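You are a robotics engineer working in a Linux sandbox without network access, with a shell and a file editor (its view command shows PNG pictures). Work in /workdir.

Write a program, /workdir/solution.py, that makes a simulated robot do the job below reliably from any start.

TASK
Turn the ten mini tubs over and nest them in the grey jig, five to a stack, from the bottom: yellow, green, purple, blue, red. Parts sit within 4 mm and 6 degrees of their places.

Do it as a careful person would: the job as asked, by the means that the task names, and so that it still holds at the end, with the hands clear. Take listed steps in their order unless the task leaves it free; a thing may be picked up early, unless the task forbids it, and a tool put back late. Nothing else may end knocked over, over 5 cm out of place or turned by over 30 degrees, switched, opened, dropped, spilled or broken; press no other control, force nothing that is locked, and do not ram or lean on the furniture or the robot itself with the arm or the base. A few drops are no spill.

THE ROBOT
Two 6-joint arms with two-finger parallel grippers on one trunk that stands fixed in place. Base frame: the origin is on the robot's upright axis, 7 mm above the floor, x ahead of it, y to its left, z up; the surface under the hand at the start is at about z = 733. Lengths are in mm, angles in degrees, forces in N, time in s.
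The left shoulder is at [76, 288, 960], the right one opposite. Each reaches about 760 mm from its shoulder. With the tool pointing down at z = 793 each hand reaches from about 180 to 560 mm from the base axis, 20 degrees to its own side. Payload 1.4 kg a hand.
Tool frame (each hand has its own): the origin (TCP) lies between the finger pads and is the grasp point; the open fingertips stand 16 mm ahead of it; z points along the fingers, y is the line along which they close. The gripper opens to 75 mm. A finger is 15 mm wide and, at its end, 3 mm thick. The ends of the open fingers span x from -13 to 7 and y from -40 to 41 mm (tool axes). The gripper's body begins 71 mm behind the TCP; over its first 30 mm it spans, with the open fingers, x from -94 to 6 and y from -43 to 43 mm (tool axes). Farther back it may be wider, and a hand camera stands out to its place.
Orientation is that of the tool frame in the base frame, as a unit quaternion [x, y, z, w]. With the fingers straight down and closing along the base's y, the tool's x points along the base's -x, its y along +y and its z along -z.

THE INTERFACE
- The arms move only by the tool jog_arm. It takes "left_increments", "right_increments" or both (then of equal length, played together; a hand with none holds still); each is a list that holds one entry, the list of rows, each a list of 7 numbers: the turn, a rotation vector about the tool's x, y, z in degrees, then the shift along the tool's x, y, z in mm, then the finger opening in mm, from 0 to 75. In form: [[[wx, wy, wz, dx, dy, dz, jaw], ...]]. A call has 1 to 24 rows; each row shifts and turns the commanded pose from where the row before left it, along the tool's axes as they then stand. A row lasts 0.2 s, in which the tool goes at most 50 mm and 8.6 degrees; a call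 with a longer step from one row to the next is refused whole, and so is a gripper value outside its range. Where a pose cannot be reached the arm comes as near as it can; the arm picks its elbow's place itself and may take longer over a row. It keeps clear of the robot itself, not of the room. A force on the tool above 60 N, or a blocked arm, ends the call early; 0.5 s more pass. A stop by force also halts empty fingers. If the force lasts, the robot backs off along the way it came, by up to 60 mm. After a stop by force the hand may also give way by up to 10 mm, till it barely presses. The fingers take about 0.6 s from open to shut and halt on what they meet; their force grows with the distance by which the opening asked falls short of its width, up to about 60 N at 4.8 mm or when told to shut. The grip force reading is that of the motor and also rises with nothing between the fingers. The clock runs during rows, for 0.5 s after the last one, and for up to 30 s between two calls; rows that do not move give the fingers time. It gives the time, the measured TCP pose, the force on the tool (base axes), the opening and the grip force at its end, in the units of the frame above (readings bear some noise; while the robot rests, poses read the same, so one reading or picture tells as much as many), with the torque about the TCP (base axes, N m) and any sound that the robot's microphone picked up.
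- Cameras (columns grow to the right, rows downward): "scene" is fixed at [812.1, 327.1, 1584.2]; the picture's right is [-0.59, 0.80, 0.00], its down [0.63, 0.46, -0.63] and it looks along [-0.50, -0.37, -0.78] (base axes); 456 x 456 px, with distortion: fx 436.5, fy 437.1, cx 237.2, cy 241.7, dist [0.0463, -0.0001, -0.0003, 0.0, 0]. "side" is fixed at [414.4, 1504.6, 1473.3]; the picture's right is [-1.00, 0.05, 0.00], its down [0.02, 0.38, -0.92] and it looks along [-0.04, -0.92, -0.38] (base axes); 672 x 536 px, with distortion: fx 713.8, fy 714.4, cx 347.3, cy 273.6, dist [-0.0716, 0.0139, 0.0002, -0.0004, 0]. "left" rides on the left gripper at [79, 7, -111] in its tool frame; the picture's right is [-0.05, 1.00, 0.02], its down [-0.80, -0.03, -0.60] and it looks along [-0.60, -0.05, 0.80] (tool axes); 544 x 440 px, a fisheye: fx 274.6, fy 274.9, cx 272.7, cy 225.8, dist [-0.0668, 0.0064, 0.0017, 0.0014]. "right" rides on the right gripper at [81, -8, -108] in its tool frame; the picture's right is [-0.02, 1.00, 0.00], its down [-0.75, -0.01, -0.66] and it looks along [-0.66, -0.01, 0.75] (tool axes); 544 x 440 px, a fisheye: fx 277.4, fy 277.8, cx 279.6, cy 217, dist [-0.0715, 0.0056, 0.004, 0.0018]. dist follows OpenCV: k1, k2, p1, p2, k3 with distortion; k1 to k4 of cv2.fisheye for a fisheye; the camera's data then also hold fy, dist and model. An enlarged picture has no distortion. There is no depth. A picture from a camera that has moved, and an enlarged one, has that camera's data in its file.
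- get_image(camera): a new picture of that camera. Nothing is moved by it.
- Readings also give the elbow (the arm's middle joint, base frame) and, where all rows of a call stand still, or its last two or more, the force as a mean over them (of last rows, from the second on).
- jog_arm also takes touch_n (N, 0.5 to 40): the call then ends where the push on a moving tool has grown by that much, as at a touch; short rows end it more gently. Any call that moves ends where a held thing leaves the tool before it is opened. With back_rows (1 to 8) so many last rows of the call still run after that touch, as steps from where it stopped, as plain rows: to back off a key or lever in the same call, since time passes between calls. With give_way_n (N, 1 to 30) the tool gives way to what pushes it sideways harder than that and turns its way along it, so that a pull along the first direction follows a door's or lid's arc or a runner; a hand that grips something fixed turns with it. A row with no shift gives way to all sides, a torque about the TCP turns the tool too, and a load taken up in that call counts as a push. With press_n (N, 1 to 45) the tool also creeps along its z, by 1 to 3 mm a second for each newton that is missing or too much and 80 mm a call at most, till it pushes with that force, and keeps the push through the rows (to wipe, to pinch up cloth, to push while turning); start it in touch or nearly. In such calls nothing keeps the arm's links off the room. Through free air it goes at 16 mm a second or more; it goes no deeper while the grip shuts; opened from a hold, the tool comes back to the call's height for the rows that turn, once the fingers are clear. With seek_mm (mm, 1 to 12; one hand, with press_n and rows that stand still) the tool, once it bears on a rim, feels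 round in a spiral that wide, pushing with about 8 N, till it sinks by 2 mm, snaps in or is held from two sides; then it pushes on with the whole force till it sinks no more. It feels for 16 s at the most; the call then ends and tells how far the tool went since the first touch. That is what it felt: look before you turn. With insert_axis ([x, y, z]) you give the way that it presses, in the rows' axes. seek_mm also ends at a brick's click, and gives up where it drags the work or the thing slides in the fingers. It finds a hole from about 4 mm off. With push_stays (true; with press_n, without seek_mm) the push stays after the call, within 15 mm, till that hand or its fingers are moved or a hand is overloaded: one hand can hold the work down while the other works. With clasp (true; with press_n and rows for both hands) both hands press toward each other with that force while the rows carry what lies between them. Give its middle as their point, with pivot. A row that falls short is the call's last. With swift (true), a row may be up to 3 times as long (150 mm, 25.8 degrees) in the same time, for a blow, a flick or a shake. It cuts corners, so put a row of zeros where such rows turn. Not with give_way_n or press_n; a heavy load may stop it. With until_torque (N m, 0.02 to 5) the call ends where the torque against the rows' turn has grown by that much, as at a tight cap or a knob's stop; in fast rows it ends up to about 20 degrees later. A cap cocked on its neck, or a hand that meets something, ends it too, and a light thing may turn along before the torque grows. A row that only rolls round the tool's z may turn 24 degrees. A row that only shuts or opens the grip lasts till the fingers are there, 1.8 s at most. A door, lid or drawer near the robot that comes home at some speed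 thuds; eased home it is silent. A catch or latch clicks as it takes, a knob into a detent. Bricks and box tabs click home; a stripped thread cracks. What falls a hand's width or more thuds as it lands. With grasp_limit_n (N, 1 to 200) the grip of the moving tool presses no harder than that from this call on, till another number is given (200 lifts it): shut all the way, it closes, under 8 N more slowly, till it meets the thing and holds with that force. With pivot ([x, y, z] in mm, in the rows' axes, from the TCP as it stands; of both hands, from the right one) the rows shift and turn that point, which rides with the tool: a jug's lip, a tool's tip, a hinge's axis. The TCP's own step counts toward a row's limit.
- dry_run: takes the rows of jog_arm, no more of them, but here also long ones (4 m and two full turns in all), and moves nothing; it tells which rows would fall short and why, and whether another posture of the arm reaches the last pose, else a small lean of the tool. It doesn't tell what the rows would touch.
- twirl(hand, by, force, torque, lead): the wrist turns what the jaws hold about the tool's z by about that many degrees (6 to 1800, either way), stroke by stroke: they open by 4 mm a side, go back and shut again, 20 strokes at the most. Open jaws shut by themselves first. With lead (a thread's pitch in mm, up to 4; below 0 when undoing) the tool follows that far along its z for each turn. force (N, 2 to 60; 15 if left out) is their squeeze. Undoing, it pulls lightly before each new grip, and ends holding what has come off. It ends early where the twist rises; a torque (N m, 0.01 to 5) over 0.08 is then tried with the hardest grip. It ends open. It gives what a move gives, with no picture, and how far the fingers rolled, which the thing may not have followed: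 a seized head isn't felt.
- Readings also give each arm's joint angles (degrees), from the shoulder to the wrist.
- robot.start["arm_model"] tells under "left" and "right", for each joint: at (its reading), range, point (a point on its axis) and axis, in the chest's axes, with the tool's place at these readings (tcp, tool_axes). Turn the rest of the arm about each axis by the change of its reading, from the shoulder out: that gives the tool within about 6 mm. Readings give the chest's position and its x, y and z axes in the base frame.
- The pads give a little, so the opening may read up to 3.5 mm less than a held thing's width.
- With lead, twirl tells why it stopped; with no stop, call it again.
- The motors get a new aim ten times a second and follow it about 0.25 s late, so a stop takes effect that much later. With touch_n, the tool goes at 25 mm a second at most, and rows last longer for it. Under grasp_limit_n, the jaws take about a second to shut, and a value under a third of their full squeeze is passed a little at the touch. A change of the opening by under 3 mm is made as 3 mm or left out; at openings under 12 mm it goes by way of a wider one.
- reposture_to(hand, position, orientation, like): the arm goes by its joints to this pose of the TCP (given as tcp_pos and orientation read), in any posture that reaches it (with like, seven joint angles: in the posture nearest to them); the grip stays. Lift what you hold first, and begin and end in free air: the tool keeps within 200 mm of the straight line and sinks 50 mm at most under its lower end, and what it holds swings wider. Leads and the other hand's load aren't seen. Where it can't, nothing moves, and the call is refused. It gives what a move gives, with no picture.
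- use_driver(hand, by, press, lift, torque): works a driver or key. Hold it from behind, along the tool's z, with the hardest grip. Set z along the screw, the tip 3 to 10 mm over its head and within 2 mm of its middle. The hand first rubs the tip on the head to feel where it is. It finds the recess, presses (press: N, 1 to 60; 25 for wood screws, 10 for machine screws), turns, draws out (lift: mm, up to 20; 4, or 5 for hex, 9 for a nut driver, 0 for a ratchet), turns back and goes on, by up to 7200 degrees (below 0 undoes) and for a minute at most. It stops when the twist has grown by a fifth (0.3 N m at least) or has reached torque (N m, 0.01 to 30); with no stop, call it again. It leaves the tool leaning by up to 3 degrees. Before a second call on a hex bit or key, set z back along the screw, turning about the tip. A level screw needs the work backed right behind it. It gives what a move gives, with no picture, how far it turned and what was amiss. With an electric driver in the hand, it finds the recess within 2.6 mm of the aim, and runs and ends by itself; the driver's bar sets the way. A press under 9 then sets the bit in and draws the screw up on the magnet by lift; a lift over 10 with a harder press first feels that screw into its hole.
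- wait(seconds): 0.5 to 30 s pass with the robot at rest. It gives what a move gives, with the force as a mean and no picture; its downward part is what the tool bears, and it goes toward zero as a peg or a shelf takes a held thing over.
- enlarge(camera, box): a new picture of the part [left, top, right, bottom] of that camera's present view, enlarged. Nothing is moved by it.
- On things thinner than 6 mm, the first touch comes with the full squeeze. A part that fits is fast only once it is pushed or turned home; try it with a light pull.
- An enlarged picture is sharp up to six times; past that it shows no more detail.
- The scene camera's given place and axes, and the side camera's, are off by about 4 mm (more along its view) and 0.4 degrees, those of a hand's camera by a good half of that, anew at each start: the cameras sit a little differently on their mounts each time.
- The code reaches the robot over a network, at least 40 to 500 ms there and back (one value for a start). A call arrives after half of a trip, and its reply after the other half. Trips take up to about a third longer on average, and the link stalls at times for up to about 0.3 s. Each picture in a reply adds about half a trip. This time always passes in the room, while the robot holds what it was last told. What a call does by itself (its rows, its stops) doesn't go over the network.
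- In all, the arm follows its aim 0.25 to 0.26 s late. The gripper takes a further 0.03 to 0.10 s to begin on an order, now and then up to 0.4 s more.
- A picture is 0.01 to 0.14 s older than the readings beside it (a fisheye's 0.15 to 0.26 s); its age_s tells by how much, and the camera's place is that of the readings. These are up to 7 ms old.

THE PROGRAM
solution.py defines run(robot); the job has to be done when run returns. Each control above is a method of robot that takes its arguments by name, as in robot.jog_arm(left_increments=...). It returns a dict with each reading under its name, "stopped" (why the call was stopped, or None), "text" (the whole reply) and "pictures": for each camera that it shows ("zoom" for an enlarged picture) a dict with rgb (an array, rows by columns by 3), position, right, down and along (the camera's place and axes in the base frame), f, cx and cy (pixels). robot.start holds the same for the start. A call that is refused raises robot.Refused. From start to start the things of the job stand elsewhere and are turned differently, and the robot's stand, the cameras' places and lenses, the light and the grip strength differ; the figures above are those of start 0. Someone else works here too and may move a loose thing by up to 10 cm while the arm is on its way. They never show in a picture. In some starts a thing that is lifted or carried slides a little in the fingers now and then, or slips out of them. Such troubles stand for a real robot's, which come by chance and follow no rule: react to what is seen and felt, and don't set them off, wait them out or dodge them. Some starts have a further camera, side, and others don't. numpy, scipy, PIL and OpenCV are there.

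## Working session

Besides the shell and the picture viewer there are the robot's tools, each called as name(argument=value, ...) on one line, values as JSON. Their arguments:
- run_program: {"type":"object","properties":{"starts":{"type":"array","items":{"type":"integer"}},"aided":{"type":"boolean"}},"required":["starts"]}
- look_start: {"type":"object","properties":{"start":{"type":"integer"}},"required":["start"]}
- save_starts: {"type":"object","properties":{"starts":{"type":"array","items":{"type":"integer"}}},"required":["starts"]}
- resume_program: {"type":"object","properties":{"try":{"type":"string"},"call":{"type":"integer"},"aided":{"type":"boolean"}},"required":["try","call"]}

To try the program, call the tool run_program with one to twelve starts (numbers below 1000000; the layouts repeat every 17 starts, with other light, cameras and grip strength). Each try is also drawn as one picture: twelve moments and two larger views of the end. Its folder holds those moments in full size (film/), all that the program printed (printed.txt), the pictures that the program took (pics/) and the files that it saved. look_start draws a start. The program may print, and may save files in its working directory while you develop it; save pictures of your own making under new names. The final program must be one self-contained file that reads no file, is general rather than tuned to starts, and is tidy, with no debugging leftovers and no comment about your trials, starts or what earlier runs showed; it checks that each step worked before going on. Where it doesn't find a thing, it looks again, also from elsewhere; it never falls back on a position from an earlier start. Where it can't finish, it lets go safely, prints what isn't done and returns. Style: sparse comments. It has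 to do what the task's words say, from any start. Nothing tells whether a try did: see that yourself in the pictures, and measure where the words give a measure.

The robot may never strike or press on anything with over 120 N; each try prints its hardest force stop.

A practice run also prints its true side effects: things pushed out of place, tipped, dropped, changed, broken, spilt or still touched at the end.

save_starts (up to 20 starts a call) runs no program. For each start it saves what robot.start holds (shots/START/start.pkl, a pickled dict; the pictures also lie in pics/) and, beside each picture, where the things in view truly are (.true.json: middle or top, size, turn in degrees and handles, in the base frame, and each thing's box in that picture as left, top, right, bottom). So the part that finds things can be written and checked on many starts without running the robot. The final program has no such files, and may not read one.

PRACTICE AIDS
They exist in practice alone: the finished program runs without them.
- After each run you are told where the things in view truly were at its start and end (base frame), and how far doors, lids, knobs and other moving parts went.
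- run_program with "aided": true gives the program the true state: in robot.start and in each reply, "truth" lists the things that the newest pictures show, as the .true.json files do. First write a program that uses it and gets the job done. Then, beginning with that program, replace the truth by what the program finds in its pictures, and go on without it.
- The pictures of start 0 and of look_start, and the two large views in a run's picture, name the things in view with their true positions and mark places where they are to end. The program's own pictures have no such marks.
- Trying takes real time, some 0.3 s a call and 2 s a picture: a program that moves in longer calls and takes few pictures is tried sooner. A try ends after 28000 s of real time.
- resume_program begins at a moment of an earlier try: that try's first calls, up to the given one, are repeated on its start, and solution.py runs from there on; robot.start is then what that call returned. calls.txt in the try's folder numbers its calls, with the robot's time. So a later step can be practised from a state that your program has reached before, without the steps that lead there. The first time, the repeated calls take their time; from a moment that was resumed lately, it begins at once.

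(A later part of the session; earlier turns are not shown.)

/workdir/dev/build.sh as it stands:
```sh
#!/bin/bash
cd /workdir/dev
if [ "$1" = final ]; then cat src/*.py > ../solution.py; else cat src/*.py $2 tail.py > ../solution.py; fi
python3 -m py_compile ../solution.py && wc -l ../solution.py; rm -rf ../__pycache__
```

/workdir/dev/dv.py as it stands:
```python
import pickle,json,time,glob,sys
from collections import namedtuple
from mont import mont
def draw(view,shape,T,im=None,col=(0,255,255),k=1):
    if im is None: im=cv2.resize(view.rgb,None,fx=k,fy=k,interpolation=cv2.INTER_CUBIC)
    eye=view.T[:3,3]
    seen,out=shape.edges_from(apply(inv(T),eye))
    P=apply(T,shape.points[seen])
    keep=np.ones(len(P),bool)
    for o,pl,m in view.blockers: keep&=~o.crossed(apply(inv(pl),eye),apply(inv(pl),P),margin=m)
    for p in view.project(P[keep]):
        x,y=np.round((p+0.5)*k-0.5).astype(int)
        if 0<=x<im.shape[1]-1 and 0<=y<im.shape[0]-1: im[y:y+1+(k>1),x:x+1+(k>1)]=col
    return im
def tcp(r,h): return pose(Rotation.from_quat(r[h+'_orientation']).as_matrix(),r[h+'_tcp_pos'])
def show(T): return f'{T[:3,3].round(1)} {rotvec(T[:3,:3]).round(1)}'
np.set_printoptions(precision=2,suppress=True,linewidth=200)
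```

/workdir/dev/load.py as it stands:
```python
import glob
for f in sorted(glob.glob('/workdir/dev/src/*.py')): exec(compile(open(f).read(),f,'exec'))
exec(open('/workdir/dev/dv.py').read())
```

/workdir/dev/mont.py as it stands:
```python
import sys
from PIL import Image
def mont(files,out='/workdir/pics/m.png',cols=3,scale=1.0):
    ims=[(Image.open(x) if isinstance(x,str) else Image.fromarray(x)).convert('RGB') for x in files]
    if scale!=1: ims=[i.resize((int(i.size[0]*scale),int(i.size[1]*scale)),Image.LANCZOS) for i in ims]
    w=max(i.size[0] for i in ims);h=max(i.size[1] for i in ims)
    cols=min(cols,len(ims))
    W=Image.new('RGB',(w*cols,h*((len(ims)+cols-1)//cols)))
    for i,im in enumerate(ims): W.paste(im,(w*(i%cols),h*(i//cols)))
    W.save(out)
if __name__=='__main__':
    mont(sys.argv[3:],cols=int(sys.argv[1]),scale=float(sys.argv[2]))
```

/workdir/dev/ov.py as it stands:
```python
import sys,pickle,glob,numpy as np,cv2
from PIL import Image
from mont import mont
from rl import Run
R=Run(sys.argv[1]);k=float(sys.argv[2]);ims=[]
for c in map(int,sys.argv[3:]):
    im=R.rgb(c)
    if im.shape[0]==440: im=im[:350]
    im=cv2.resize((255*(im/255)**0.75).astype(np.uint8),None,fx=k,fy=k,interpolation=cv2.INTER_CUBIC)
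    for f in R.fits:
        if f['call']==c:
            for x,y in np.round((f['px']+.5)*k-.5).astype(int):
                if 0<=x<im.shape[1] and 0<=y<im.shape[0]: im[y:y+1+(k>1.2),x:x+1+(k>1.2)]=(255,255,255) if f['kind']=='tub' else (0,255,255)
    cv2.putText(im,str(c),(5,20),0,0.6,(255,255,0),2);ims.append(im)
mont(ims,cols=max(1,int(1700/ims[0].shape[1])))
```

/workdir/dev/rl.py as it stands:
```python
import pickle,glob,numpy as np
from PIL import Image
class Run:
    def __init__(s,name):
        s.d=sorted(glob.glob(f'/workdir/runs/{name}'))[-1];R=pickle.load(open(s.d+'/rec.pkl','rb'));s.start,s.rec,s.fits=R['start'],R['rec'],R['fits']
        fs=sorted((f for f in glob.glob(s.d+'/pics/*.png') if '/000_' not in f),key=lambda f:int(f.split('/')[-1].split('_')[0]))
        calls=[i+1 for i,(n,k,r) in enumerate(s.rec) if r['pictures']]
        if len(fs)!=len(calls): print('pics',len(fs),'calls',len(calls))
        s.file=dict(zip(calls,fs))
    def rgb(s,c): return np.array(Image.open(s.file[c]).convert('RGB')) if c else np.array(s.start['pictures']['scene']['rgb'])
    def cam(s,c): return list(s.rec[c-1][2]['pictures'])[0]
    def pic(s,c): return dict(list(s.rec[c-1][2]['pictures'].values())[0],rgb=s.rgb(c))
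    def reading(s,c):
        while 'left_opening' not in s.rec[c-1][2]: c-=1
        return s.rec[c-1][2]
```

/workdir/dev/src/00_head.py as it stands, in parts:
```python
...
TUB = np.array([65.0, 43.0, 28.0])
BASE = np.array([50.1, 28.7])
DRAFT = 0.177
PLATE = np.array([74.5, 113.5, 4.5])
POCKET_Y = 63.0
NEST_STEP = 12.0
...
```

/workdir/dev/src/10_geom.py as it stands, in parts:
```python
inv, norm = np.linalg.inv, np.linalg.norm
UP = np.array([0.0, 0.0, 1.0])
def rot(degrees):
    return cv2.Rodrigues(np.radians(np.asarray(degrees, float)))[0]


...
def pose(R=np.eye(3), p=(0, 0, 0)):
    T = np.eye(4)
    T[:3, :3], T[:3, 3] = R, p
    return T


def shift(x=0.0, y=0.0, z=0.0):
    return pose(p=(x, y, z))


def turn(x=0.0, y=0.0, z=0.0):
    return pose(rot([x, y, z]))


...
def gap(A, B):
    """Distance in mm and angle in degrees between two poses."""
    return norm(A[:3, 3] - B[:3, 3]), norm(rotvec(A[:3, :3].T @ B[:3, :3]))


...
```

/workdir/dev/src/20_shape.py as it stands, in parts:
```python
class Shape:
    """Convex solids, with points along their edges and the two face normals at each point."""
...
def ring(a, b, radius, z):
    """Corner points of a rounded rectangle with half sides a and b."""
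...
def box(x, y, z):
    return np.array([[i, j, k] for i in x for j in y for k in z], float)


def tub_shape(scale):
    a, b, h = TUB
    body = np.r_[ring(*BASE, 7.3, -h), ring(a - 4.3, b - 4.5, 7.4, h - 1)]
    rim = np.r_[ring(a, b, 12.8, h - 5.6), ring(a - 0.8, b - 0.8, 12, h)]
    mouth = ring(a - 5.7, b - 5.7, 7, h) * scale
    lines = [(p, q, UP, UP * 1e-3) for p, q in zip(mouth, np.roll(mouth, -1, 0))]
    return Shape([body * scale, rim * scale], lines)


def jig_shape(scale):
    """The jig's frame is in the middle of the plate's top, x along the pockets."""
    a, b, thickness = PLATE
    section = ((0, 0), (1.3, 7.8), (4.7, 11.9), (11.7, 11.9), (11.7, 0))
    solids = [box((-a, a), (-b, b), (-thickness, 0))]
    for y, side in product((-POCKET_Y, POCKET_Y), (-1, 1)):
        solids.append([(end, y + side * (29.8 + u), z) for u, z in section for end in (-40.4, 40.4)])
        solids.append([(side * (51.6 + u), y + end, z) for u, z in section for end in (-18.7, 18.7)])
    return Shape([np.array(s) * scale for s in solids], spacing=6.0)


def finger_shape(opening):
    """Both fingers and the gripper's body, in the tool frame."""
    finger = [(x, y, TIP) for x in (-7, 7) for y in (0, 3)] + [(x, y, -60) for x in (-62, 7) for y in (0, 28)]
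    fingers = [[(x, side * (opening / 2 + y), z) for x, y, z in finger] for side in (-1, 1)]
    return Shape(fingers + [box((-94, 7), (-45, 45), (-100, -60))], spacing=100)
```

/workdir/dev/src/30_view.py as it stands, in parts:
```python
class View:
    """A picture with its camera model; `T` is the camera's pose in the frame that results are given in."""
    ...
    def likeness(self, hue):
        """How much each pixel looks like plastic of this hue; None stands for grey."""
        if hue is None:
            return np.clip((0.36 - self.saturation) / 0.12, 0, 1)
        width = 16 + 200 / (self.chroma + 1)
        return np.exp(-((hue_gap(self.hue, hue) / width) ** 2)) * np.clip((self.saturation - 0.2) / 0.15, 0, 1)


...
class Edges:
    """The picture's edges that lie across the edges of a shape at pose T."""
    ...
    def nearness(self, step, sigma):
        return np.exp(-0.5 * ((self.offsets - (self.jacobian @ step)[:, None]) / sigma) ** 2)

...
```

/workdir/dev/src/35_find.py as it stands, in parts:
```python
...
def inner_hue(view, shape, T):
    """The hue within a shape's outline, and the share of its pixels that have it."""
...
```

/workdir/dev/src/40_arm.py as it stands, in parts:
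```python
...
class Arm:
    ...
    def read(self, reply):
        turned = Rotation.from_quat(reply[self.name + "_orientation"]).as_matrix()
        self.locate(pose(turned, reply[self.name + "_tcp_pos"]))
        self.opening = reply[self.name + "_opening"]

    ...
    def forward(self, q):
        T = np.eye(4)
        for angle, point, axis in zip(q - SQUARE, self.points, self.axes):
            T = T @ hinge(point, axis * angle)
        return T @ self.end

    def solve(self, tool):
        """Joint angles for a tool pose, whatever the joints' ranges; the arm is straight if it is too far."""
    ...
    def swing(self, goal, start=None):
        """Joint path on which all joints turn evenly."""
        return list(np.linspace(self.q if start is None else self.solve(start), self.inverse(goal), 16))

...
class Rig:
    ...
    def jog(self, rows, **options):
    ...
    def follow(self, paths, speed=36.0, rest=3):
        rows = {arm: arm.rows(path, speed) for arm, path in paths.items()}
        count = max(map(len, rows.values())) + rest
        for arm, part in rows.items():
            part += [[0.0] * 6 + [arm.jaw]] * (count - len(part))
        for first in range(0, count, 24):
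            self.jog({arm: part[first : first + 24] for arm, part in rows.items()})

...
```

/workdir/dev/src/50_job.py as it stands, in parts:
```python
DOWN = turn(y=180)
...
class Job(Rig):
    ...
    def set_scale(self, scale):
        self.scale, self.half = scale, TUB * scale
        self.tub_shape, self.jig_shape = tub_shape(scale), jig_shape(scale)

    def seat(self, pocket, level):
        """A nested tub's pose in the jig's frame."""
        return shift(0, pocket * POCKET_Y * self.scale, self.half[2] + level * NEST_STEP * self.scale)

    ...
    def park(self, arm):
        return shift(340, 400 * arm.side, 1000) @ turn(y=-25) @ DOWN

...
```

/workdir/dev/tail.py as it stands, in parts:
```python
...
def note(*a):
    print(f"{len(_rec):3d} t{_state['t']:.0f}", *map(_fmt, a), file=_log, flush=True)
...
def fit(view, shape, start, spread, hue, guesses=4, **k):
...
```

View /workdir/pics/m.png

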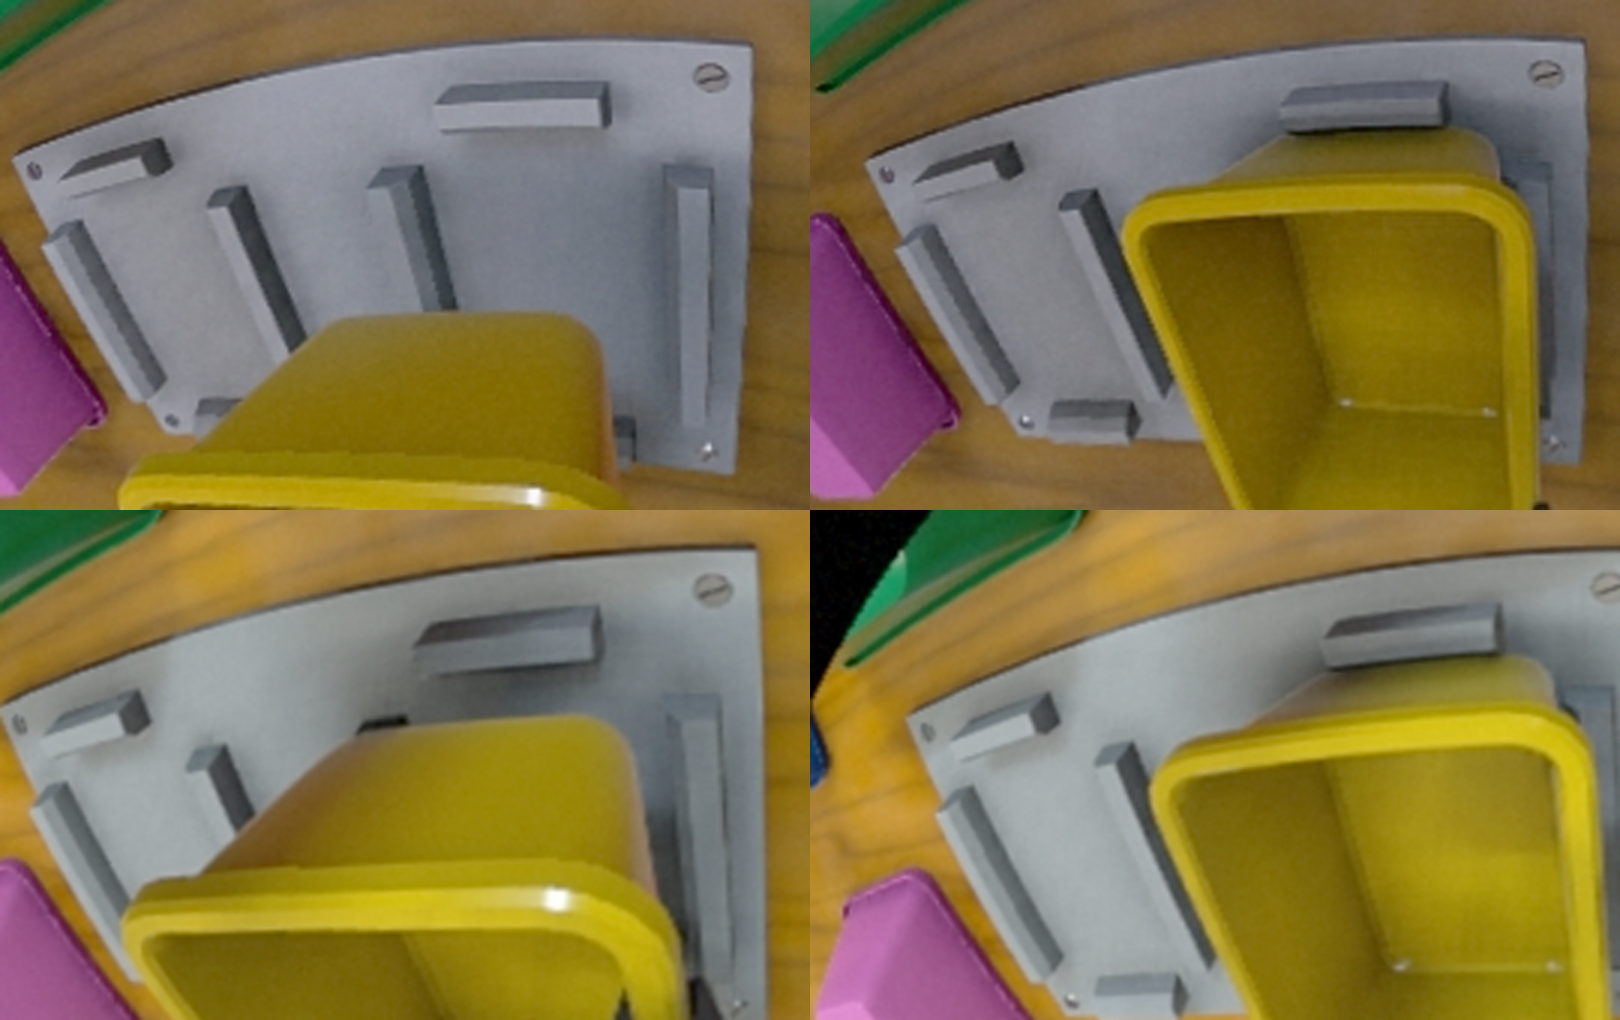

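```bash
cd /workdir/dev; cat > t13.py <<'E'
exec(open('load.py').read())
from rl import Run
P0=dict(ba=50.1,bb=28.7,br=7.3,c=1.0,h=28,d=0.18,b=43,rr=12.8,sk=5.6,t1=0.8,mi=5.7,mz=0,mr=7)
def mk(P,scale):
    ba,bb,br,c,h,d,b,rr,sk,t1,mi,mz,mr=P.values();a=65
    H=2*h-1
    body=np.r_[ring(ba,bb,br,-h),ring(ba+d*H,bb+d*H,br+c,h-1)]
    rim=np.r_[ring(a,b,rr,h-sk),ring(a-t1,b-t1,rr-t1,h)]
    mouth=ring(a-mi,b-mi,mr,h)*scale
    sh=Shape([body*scale,rim*scale],[(p,q,UP,UP*1e-3) for p,q in zip(mouth,np.roll(mouth,-1,0))])
    return sh
data=[]
for name,scale in (('010_start1',1.033),('011_start4',.969),('011_start6',1.064),('011_start7',1.038)):
    R=Run(name)
    class Rb: start=R.start
    j=Job(Rb)
    fs=[f for f in R.fits if f['kind']=='tub' and f['call']<205 and (f['who']!='place' or f['call']<78)]
    for f in fs[int(sys.argv[1])::4]:
        v=View(R.pic(f['call']));arm=j.arms[R.cam(f['call'])=='right']
        v.blockers=[(finger_shape(R.reading(f['call'])[arm.name+'_opening']),v.T@inv(arm.mount),2.)]
        hue=inner_hue(v,tub_shape(scale),f['T'])[0]
        data.append([v,f['T'],v.likeness(hue),scale])
        del v.rgb,v.hue,v.chroma,v.saturation,v.light
def score(P,keep=False):
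    o=[];shs={s:mk(P,s) for s in {d[3] for d in data}}
    for d in data:
        v,T,like,s=d;sh=shs[s]
        e=Edges(v,sh,T,like,np.zeros(6));st=e.solve(np.zeros(6),np.full(6,5.),[e.fine*2,e.fine*1.5,e.fine,e.fine,e.fine]);T=T@pose(rot(st[3:]),st[:3])
        o.append(e.weight@(e.quality*e.nearness(st,e.fine)).max(1)/e.weight.sum())
        if keep:d[1]=T
    return np.mean(o)
P=dict(P0);P['c']=.1;s0=best=score(P,True)
for step in (1,.6,.3):
    for k in P:
        if k=='mz':continue
        for sg in (1,-1):
            moved=False
            while True:
                Q=dict(P);Q[k]+=sg*step*(0.02 if k=='d' else 1)
                s=score(Q)
                if s>best+1e-4:best,P,moved=s,Q,True
                else:break
            if moved:break
    best=score(P,True)
print(len(data),round(s0,3),round(best,3),{k:round(v,2) for k,v in P.items()})
E
time (python3 t13.py 0 & python3 t13.py 2; wait); python3 ov.py 011_start6 3 31 ; python3 -c "
from PIL import Image
Image.open('/workdir/pics/m.png').crop((200,100,1200,900)).save('/workdir/pics/m.png')"
```

```text
49 0.457 0.479 {'ba': 49.8, 'bb': 28.7, 'br': 8.2, 'c': -0.8, 'h': 28, 'd': 0.18, 'b': 43, 'rr': 12.8, 'sk': 5.6, 't1': 1.8, 'mi': 5.7, 'mz': 0, 'mr': 7}
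50 0.457 0.475 {'ba': 50.1, 'bb': 28.7, 'br': 8.9, 'c': -0.9, 'h': 28, 'd': 0.18, 'b': 43, 'rr': 12.2, 'sk': 5.6, 't1': 1.8, 'mi': 5.7, 'mz': 0, 'mr': 7}
real	0m13.702s
user	0m26.327s
sys	0m0.775s
```

View /workdir/pics/m.png

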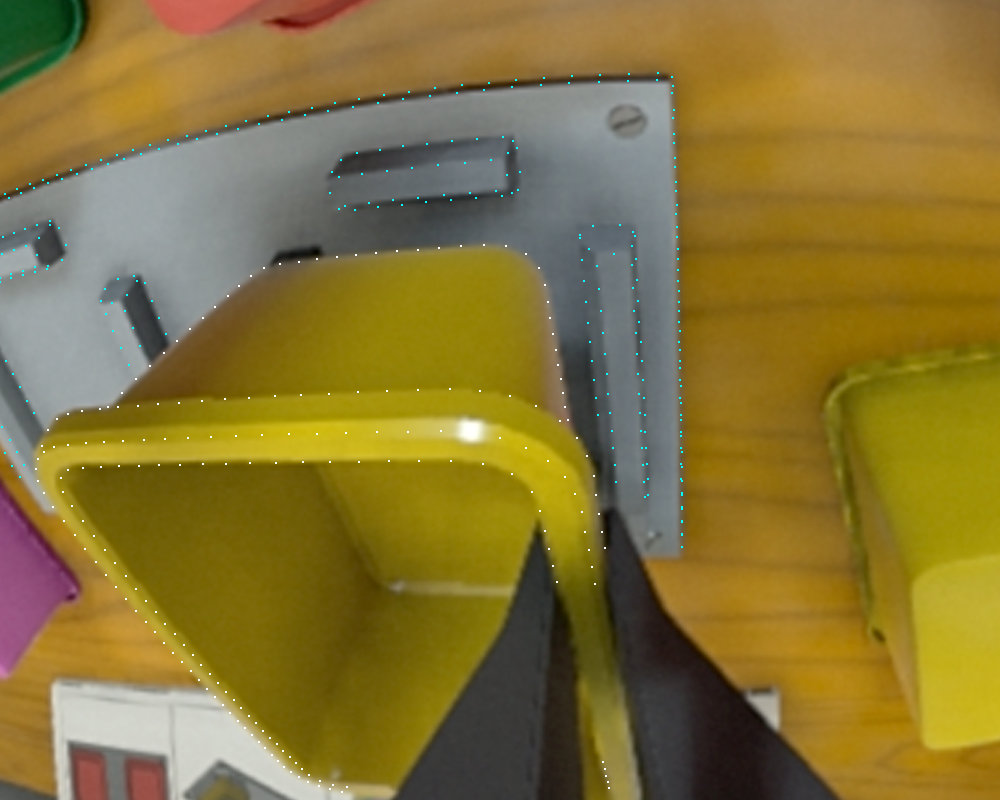

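```bash
cd /workdir/dev; python3 - <<'E'
s=open('src/20_shape.py').read()
a=s.index("def tub_shape");b=s.index("def finger_shape")
s=s[:a]+'''def tub_shape(scale):
    a, b, h = TUB
    body = np.r_[ring(*BASE, 8.5, -h), ring(a - 5.0, b - 4.4, 7.7, h - 1)]
    rim = np.r_[ring(a, b, 12.5, h - 5.6), ring(a - 1.2, b - 1.2, 11.3, h)]
    mouth = ring(a - 5.7, b - 5.7, 7, h - 0.01) * scale
    shape = Shape([body * scale, rim * scale], [(p, q, UP, UP * 1e-3) for p, q in zip(mouth, np.roll(mouth, -1, 0))])
    shape.crease &= shape.points[:, 2] < (h - 0.005) * scale  # the rim's top is rounded
    return shape


def jig_shape(scale):
    """The jig's frame is in the middle of the plate's top, x along the pockets."""
    a, b, thickness = PLATE
    section = ((0, 0), (4.7, 11.7), (12.2, 11.7), (12.2, 0))
    solids = [box((-a, a), (-b, b), (-thickness, 0))]
    for y, side in product((-POCKET_Y, POCKET_Y), (-1, 1)):
        solids.append([(end, y + side * (29.9 + u), z) for u, z in section for end in (-40.8, 40.8)])
        solids.append([(side * (52.1 + u), y + end, z) for u, z in section for end in (-18.9, 18.9)])
    return Shape([np.array(s) * scale for s in solids], spacing=6.0)


'''+s[b:]
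open('src/20_shape.py','w').write(s)
s=open('src/00_head.py').read()
s=s.replace("[74.5, 113.5, 4.5]","[75.4, 114.8, 5.5]").replace("POCKET_Y = 63.0","POCKET_Y = 63.7").replace("[50.1, 28.7]","[50.0, 28.7]")
open('src/00_head.py','w').write(s)
E
cat > t14.py <<'E'
exec(open('load.py').read())
from rl import Run
for name,scale in (('010_start1',1.033),('011_start4',.969),('011_start6',1.064),('011_start7',1.038)):
    R=Run(name)
    class Rb: start=R.start
    j=Job(Rb);j.set_scale(scale);print(name)
    for i,f in enumerate([f for f in R.fits if f['kind']=='jig'][:20]):
        if i%5<2: continue
        v=View(R.pic(f['call']));arm=j.arms[R.cam(f['call'])=='right']
        t=[g for g in R.fits if g['call']==f['call'] and g['kind']=='tub'][0]
        level=i//10
        v.blockers=[(finger_shape(R.reading(f['call'])[arm.name+'_opening']),v.T@inv(arm.mount),2.)]
        if level: v.blockers.append((j.tub_shape,f['T']@j.seat(arm.side,0),2.))
        hue=inner_hue(v,j.tub_shape,t['T'])[0]
        F=fit(v,j.tub_shape,t['T'],[3,3,3,3,3,3],hue)
        v.blockers.append((j.tub_shape,F.T,2.))
        if i>4:v.blockers.append((j.tub_shape,f['T']@j.seat(-arm.side,0),2.))
        J=fit(v,j.jig_shape,f['T'],[3,3,3,2,2,2],None)
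        print('  ',i,arm.name,round(F.score,2),round(J.score,2),show(inv(J.T@j.seat(arm.side,level)@turn(z=180))@F.T),'<<' if i%5==4 else '')
E
python3 t14.py
```

```text
010_start1
   2 right 0.58 0.6 [ 1.4  3.  18.7] [ 0.1  0.1 -0.7] 
   3 right 0.6 0.61 [4.  3.3 9.9] [ 0.1  0.1 -0.3] 
   4 right 0.51 0.57 [3.  4.1 6.2] [13.7 -0.3 -2.3] <<
   7 left 0.46 0.5 [ 1.4  3.8 18.9] [ 0.7  1.  -0.9] 
   8 left 0.44 0.46 [-2.4  3.5  0.1] [ 1.7 -1.6 -2.4] 
   9 left 0.55 0.55 [ 0.8 -0.1 -0.3] [0.9 0.7 0.5] <<
   12 left 0.52 0.52 [ 2.4 -2.9 51.9] [-0.3 -0.5  0.1] 
   13 left 0.53 0.53 [ 2.1 -3.7 10.9] [-0.7 -1.8  0.3] 
   14 left 0.58 0.5 [ 0.9  0.6 -2. ] [ 0.7 -0.1  0.2] <<
   17 right 0.48 0.58 [ 3.7 -0.7 52.8] [-0.2  1.1  0. ] 
   18 right 0.49 0.64 [ 2.   0.4 22.3] [ 0.9  1.  -2.2] 
   19 right 0.63 0.58 [ 0.2  0.4 -0.8] [0.7 0.1 0.1] <<
011_start4
   2 left 0.59 0.6 [ 2.6  2.2 15.5] [ 1.3 -0.9 -1.3] 
   3 left 0.57 0.61 [-1.   3.2  4.4] [ 1.4 -0.1 -1.2] 
   4 left 0.61 0.61 [ 0.5  1.  -0.2] [ 0.1  0.3 -0. ] <<
   7 left 0.53 0.45 [  4.7 120.1  17.3] [-1.4  0.1  0.8] 
   8 left 0.5 0.45 [  0.8 125.    5.7] [ 0.1  0.1 -0.6] 
   9 left 0.58 0.39 [ -0.5 125.3  -0.6] [ 0.2  0.7 -0.2] <<
   12 left 0.6 0.63 [ 5.2 -1.8 44.5] [-0.2 -1.3 -0.2] 
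   13 left 0.58 0.65 [-0.9  0.5 17.8] [ 0.5 -0.6  0.2] 
   14 left 0.61 0.66 [-0.8  1.  -1.4] [ 0.6 -1.3 -1.4] <<
   17 left 0.61 0.58 [  2.6 120.8  45.3] [-0.3 -0.2  0.2] 
   18 left 0.51 0.61 [ -0.1 123.9  18. ] [ 1.  -0.4 -0.8] 
   19 left 0.56 0.61 [  0.1 124.1   0.2] [ 0.2  0.2 -0.9] <<
011_start6
   2 left 0.52 0.53 [ 1.5 -1.3 17. ] [-0.3  0.7 -1.2] 
   3 left 0.52 0.56 [-0.6  0.4  4. ] [ 0.2  0.5 -0.3] 
   4 left 0.57 0.55 [1.1 1.6 0.5] [0.3 0.  0.1] <<
   7 right 0.53 0.52 [ 0.4 -0.4 18.2] [-0.1  0.9  0.2] 
   8 right 0.53 0.53 [ 0.1 -0.4  6.7] [-0.5  0.1  0.2] 
   9 right 0.6 0.53 [ 0.7 -0.7  0.1] [ 0.  -0.9  0.3] <<
011_start7
   2 left 0.58 0.54 [ 2.5 -0.3 14.8] [ 0.1 -0.3 -0. ] 
   3 left 0.58 0.55 [-0.5  1.4  9. ] [ 0.6  0.4 -0.1] 
   4 left 0.56 0.55 [0.9 0.3 0.8] [0.  0.1 0.2] <<
   7 right 0.56 0.54 [ 3.4  1.5 17. ] [-0.3 -0.3  0.2] 
   8 right 0.52 0.57 [2.  0.9 3.9] [-0.5 -0.3  0.3] 
   9 right 0.59 0.54 [ 1.1 -0.3  0.3] [-0.6  0.6 -0. ] <<
   12 right 0.47 0.56 [ 4.2  1.1 54.1] [-0.2  0.9  0.6] 
   13 right 0.54 0.55 [ 2.8  0.6 17.7] [ 0.2  1.6 -0.9] 
   14 right 0.59 0.58 [-1.5 -1.7 -3. ] [-0.1 -3.1 -0.1] <<
   17 left 0.52 0.57 [ 0.3  1.4 53.2] [ 0.2 -0.3 -0.4] 
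   18 left 0.55 0.53 [ 2.9 -0.1 15.4] [-0.6  0.4  0.4] 
   19 left 0.55 0.57 [-0.4 -0.3 -0.5] [-0.2 -1.2  0.5] <<
```

```bash
cd /workdir/dev; cat > x1.py <<'E'

def run(robot):
    job = Job(robot); L, R = job.arms
    job.follow({a: a.swing(job.park(a)) for a in job.arms})
    def probe(tag):
        for a in job.arms:
            out = []
            for T in (shift(450, 200 * a.side, 950) @ DOWN, job.park(a)):
                job.follow({a: a.swing(T)})
                out.append(inv(T) @ a.tool)
            note(tag, a.name, *out, "lead", inv(a.tool) @ a.forward(a.aim))
    probe("first"); probe("again")
    try:
        job.jog({R: [[0, 0, 0, 0, 0, -20, 75]] * 3 + [[0, 0, 0, 0, 0, 20, 75]] * 3}, touch_n=0.5)
    except Trouble as e:
        note(e)
    probe("after stop")
    for a in job.arms:
        T = a.forward(a.aim)
        r = robot.reposture_to(hand=a.name, position=T[:3, 3].tolist(), orientation=Rotation.from_matrix(T[:3, :3]).as_quat().tolist(), like=np.insert(a.aim, 2, 0).tolist())
        old = a.tool; a.read(r); note("repost", inv(old) @ a.tool)
    probe("after reposture")
E
./build.sh x1.py
```

```text
811 ../solution.py
```

run_program(starts=[1])

```text
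start 1: the program ran to its end; ended at 96 s after 40 calls; force stops 0; side effects: none; picture: runs/012_start1/film.png
truly, at the start (base frame, mm): 
truly, at the end (base frame, mm): 
Traceback (most recent call last):
  File "solution.py", line 806, in run
    try: _run(_Spy(robot))
         ~~~~^^^^^^^^^^^^^
  File "solution.py", line 766, in run
    job.place(*job.hand_over(job.pick(tub)))
    ~~~~~~~~~^^^^^^^^^^^^^^^^^^^^^^^^^^^^^^^
  File "solution.py", line 746, in place
    self.grip(arm, 24)
    ~~~~~~~~~^^^^^^^^^
  File "solution.py", line 550, in grip
    self.jog({arm: [[0.0] * 6 + [arm.jaw]] * 3}, **({"grasp_limit_n": force} if force else {}))
    ~~~~~~~~^^^^^^^^^^^^^^^^^^^^^^^^^^^^^^^^^^^^^^^^^^^^^^^^^^^^^^^^^^^^^^^^^^^^^^^^^^^^^^^^^^^
  File "solution.py", line 530, in jog
    raise Trouble(f"a move ended early: {reply['stopped'] or 'out of reach'}")
<run_path>.Trouble: a move ended early: out of reach
```

```bash
cd /workdir; d=$(ls -d runs/* | tail -1); echo $d; cat $d/log.txt
```

```text
runs/012_start1
  2 t3 scale 1.035 jig [556.2 -19.7 739.6][-0.0 -0.0 -2.5] 
    purple [427.0 216.0 763.7] 
    blue [402.7 -267.5 764.3] 
    red [421.2 54.9 764.5] 
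    green [402.2 -104.2 764.2] 
    red [433.1 -388.3 763.8] 
    purple [612.3 -205.5 765.3] 
    yellow [621.0 170.9 766.3] 
    yellow [642.9 -339.8 765.0] 
    green [447.6 373.3 763.3] 
    blue [606.7 338.8 762.3]
  2 t3 ===== yellow
  5 t34      fit pick tub 0.59 0.688 1 [-2.0 -0.6 -14.1][-2.5 0.3 1.7]
  9 t39      fit pick tub 0.112 0.155 1 [5.4 7.8 4.4][-1.4 -2.7 -1.7]
 12 t47      fit pick tub 0.0869 0.139 0.724 [-1.0 -3.4 0.6][-1.0 -0.6 -2.3]
 12 t47 picked 0 [-1.5 -5.4 -0.1][-0.5 -0.8 -2.1]
 13 t49 meeting [0.0 0.1 0.2 -0.1 -1.0 0.2] 14
 16 t56      fit hand_over tub 0.0153 0.0425 0.751 [3.3 -1.8 1.4][-2.0 -5.1 -1.3]
 16 t56 slid [3.3 -1.8 1.4][-2.0 -5.1 -1.3]
 18 t60      fit hand_over tub 0.0121 0.0985 0.882 [6.0 23.2 -8.4][0.3 -3.3 2.9]
 20 t63      fit hand_over tub 0.00937 0.0737 0.878 [-0.1 6.5 -0.3][-0.5 -0.7 -0.0]
 22 t66      fit hand_over tub 0.0089 0.0726 0.84 [2.5 5.0 -3.0][0.0 1.1 0.4]
 22 t66 before pinch [2.4 5.3 -3.1][0.0 1.1 0.1]
 24 t69      fit hand_over tub 0.0111 0.0856 0.657 [0.4 0.1 -0.2][-0.4 0.7 -0.2]
 24 t69 pinched 0 [2.8 5.6 -3.3][-0.3 1.8 -0.1]
 27 t75      fit hand_over tub 0.00796 0.0558 0.645 [0.5 -4.9 0.9][1.6 0.4 -2.3]
 27 t75 taken 0 [3.3 0.7 -2.4][1.2 2.2 -2.5]
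 29 t80      fit place tub 0.0388 0.169 0.64 [1.5 -2.8 3.5][-2.2 -0.1 -1.9]
 29 t80      fit place jig 0.539 0.704 0.611 [7.8 7.5 11.1][1.0 1.3 -1.2]
 29 t80 over seat [13.4 2.9 43.3][-1.5 0.4 -1.7]
 33 t86      fit place tub 0.04 0.134 0.63 [-0.6 -2.2 5.8][-7.1 -2.4 -1.5]
 33 t86      fit place jig 0.543 0.705 0.639 [-1.4 1.1 0.8][0.2 0.2 -0.1]
 33 t86 over seat [-3.2 -1.6 24.5][-7.1 -1.9 -1.8]
 37 t91      fit place tub 0.0412 0.197 0.619 [0.4 -2.2 5.8][-1.9 -6.5 -1.1]
 37 t91      fit place jig 0.553 0.718 0.623 [0.8 -0.8 -0.2][-0.1 -0.2 0.0]
 37 t91 over seat [0.3 -3.3 22.0][-2.0 -6.8 -1.2]
 39 t94      fit place tub 0.042 0.356 0.649 [4.4 3.3 -6.1][0.9 4.5 -1.2]
 39 t94      fit place jig 0.574 0.701 0.483 [2.9 0.3 0.3][0.3 -0.3 0.5]
 39 t94 over seat [13.7 7.7 -19.7][2.2 2.2 -1.9]
 40 t96 !! jog_arm None ["right hand out of reach, approached as far as the arm can: row 1 (row 1: the arm can't take that pose from this posture; short by 0.0 mm and 3.0 degrees)"]
 40 t96 Traceback (most recent call last):
  File "solution.py", line 806, in run
    try: _run(_Spy(robot))
         ~~~~^^^^^^^^^^^^^
  File "solution.py", line 766, in run
    job.place(*job.hand_over(job.pick(tub)))
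    ~~~~~~~~~^^^^^^^^^^^^^^^^^^^^^^^^^^^^^^^
  File "solution.py", line 746, in place
    self.grip(arm, 24)
    ~~~~~~~~~^^^^^^^^^
  File "solution.py", line 550, in grip
    self.jog({arm: [[0.0] * 6 + [arm.jaw]] * 3}, **({"grasp_limit_n": force} if force else {}))
    ~~~~~~~~^^^^^^^^^^^^^^^^^^^^^^^^^^^^^^^^^^^^^^^^^^^^^^^^^^^^^^^^^^^^^^^^^^^^^^^^^^^^^^^^^^^
  File "solution.py", line 530, in jog
    raise Trouble(f"a move ended early: {reply['stopped'] or 'out of reach'}")
<run_path>.Trouble: a move ended early: out of reach
```

```bash
cd /workdir/dev; python3 - <<'E'
exec(open('load.py').read())
from rl import Run
R=Run('012_start1')
class Rb: start=R.start
j=Job(Rb);a=j.arms[1];cmd=a.tool.copy()
for i,(n,k,r) in enumerate(R.rec):
    for row in k.get('right_increments',[[]])[0]: cmd=cmd@pose(rot(row[:3]),row[3:6])
    if i>27 and n=='jog_arm': print(i+1,r['right_joint angles'],a.solve(tcp(r,'right')),a.solve(cmd),r['right_force'])
E
./build.sh dev x1.py
```

```text
30 [17.1, 52.6, 0.0, 65.1, 42.9, 85.9, 18.3] [17.1  52.6  65.03 42.96 85.99 18.26] [17.36 54.41 63.62 43.7  86.83 17.41] [-6.1, -2.2, 0.1]
31 [17.1, 52.7, 0.0, 64.6, 43.1, 85.6, 18.8] [17.16 52.75 64.61 43.08 85.66 18.84] [17.41 54.53 63.43 44.34 84.78 19.8 ] [-6.2, -2.4, 0.4]
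32 [17.1, 52.7, 0.0, 64.7, 43.4, 85.6, 19.7] [17.14 52.6  64.83 43.4  85.66 19.74] [17.38 54.23 65.37 44.85 84.77 20.32] [0.9, -0.6, 0.7]
34 [19.7, 53.2, 0.0, 64.2, 44.5, 92.5, 18.2] [19.71 53.21 64.17 44.58 92.43 18.16] [19.99 55.1  62.8  46.02 93.61 17.29] [-5.8, -2.3, 0.1]
35 [19.7, 53.2, 0.0, 64.1, 44.7, 92.9, 17.9] [19.75 53.1  64.29 44.54 93.02 17.88] [20.   54.96 62.59 46.03 93.93 17.12] [-5.9, -2.6, 0.6]
36 [19.7, 53.5, 0.0, 63.4, 44.9, 92.7, 18.0] [19.72 53.35 63.6  44.72 92.64 18.02] [19.85 55.19 62.26 46.07 91.96 18.11] [-6.4, -3.1, 0.7]
38 [21.0, 51.2, 0.0, 76.7, 30.6, 97.1, 16.6] [20.99 51.12 76.81 30.56 97.15 16.59] [21.31 48.83 77.88 28.94 98.12 15.78] [3.9, 2.4, -1.6]
40 [20.9, 51.3, 0.0, 76.7, 30.7, 97.1, 16.7] [20.86 51.32 76.57 30.83 97.07 16.73] [21.31 48.83 77.88 28.94 98.12 15.78] [-0.2, 0.3, -0.4]
833 ../solution.py
```

run_program(starts=[1])

```text
start 1: the program ran to its end; ended at 53 s after 20 calls; force stops 0; side effects: none; picture: runs/013_start1/film.png
truly, at the start (base frame, mm): 
truly, at the end (base frame, mm):
```

```bash
cd /workdir; d=$(ls -d runs/* | tail -1); echo $d; cat $d/log.txt
```

```text
runs/013_start1
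  3 t9 first left [-0.4 -2.8 1.5][0.8 -0.2 0.1] [2.7 1.2 -0.8][-0.5 0.5 -0.0] lead [-2.3 -0.9 -1.5][0.5 -1.6 0.6]
  5 t15 first right [-0.9 1.8 0.2][-0.1 -0.5 -0.1] [1.7 0.5 -0.0][0.0 0.6 0.2] lead [-2.0 -0.3 -2.0][-0.3 -2.0 -0.8]
  7 t21 again left [0.3 -2.6 1.4][0.7 -0.3 0.1] [2.7 0.5 -1.8][-0.6 0.8 -0.1] lead [-2.1 -0.4 -0.7][0.7 -1.8 0.6]
  9 t27 again right [0.3 1.6 0.1][-0.5 -0.3 -0.3] [2.6 0.7 -1.3][0.2 0.7 0.3] lead [-2.5 -0.8 -0.9][-0.3 -1.8 -0.8]
 10 t28 !! jog_arm stopped in row 1 (right hand): the force on the tool changed by as much as was asked; the commanded pose now lies on the row's line, as far along as the tool got ["stopped in row 1 (right hand): the force on the tool changed by as much as was asked; the commanded pose now lies on the row's line, as far along as the tool got"]
 10 t28 a move ended early: stopped in row 1 (right hand): the force on the tool changed by as much as was asked; the commanded pose now lies on the row's line, as far along as the tool got
 12 t34 after stop left [0.8 0.1 6.6][0.5 1.3 -0.7] [3.7 0.7 -2.0][-1.1 2.2 -0.1] lead [-4.7 -0.6 -0.8][1.0 -3.7 0.9]
 14 t40 after stop right [0.2 2.2 1.1][-0.5 -0.2 -0.5] [2.7 0.9 1.3][0.1 1.0 0.1] lead [-2.2 -1.1 -3.6][-0.2 -2.1 -0.5]
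 15 t41 repost [-2.0 0.1 0.3][0.5 -1.2 0.2]
 16 t41 repost [-0.1 -1.6 -0.9][0.1 -0.2 0.3]
 18 t47 after reposture left [-0.9 -3.6 0.2][0.9 -0.5 -0.0] [2.6 0.5 -1.2][-0.5 0.8 -0.0] lead [-2.4 -0.2 -0.9][0.5 -2.0 0.6]
 20 t53 after reposture right [0.1 1.0 -1.4][-0.3 -0.3 -0.3] [2.0 1.0 -0.8][0.2 0.4 0.3] lead [-2.2 -0.8 -1.0][-0.3 -1.7 -0.8]
```

```bash
cd /workdir/dev; python3 - <<'E'
exec(open('load.py').read())
from rl import Run
for name in ('010_start1','011_start4','011_start7','012_start1'):
  R=Run(name)
  class Rb: start=R.start
  j=Job(Rb);o=[];m=[]
  for a in j.arms:
    cmd=a.tool.copy();last=a.tool
    for i,(n,k,r) in enumerate(R.rec):
        rows=k.get(a.name+'_increments',[[]])[0]
        g=gap(cmd,last)
        for row in rows: cmd=cmd@pose(rot(row[:3]),row[3:6])
        if rows:
            last=tcp(r,a.name)
            (m if np.any(np.array(rows)[:,:6]) else o).append((round(g[1],2),round(gap(cmd,last)[1],2),round(g[0],1),i+1))
  print(name,np.array(sorted(o)[-5:]).tolist(),np.array(sorted(m)[-3:]).tolist())
print(R.rec[39][1],R.rec[39][2]['text'])
E
```

```text
010_start1 [[2.75, 2.77, 15.8, 56.0], [2.77, 1.89, 15.5, 67.0], [3.21, 2.1, 17.5, 223.0], [3.53, 3.25, 23.6, 10.0], [4.22, 3.32, 13.8, 146.0]] [[3.25, 2.63, 21.8, 12.0], [3.32, 1.24, 12.1, 151.0], [3.64, 1.75, 21.3, 219.0]]
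011_start4 [[1.79, 1.69, 12.8, 174.0], [1.91, 1.7, 14.3, 9.0], [2.29, 2.17, 6.0, 162.0], [2.71, 2.71, 9.3, 124.0], [3.02, 3.47, 19.6, 98.0]] [[3.47, 1.13, 19.4, 103.0], [3.65, 0.76, 20.3, 150.0], [4.49, 1.08, 26.4, 112.0]]
011_start7 [[1.87, 1.94, 13.1, 310.0], [2.07, 1.67, 15.1, 175.0], [2.42, 2.14, 16.0, 27.0], [2.93, 2.48, 16.4, 189.0], [2.94, 2.22, 16.5, 71.0]] [[3.66, 1.66, 24.5, 241.0], [4.05, 1.81, 22.6, 118.0], [4.29, 2.85, 25.2, 39.0]]
012_start1 [[0.75, 0.68, 6.3, 23.0], [1.67, 1.46, 18.5, 11.0], [2.46, 2.08, 15.0, 25.0], [2.67, 2.46, 15.4, 15.0], [3.06, 3.36, 17.4, 40.0]] [[2.55, 2.13, 11.2, 35.0], [2.79, 1.67, 21.8, 10.0], [3.81, 2.55, 21.9, 34.0]]
{'right_increments': [[[0.0, 0.0, 0.0, 0.0, 0.0, 0.0, 24.0], [0.0, 0.0, 0.0, 0.0, 0.0, 0.0, 24.0], [0.0, 0.0, 0.0, 0.0, 0.0, 0.0, 24.0]]]} t: 95.5
left_tcp_pos: [339.3, 398.3, 999.4]
left_orientation: [-0.001, 0.976, -0.002, 0.218]
left_force: [0.4, 0.0, -1.8]
left_mean force: [0.37, -0.78, -2.08]
left_torque: [-0.04, -0.08, 0.02]
left_opening: 74.6
left_gripper_force: 0.2
left_joint angles: [-21.8, -7.4, 0.0, 107.9, 56.0, 80.7, -19.7]
left_elbow: [47.1, 295.0, 1221.9]
right_tcp_pos: [534.2, -127.7, 782.4]
right_orientation: [-0.024, 0.981, 0.002, 0.194]
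right_force: [-0.2, 0.3, -0.4]
right_mean force: [0.02, 0.24, -0.23]
right_torque: [0.0, 0.02, -0.01]
right_opening: 24.0
right_gripper_force: 0.0
right_joint angles: [20.9, 51.3, 0.0, 76.7, 30.7, 97.1, 16.7]
right_elbow: [271.0, -219.0, 1125.0]
right hand out of reach, approached as far as the arm can: row 1 (row 1: the arm can't take that pose from this posture; short by 0.0 mm and 3.0 degrees)
right joints allow a turn about the tool's z of: [100.0, -140.0]
chest position: [0.1, 0.1, 960.0]
chest axes: [[1.0, 0.0, 0.0], [0.0, 1.0, 0.0], [0.0, 0.0, 1.0]]
```

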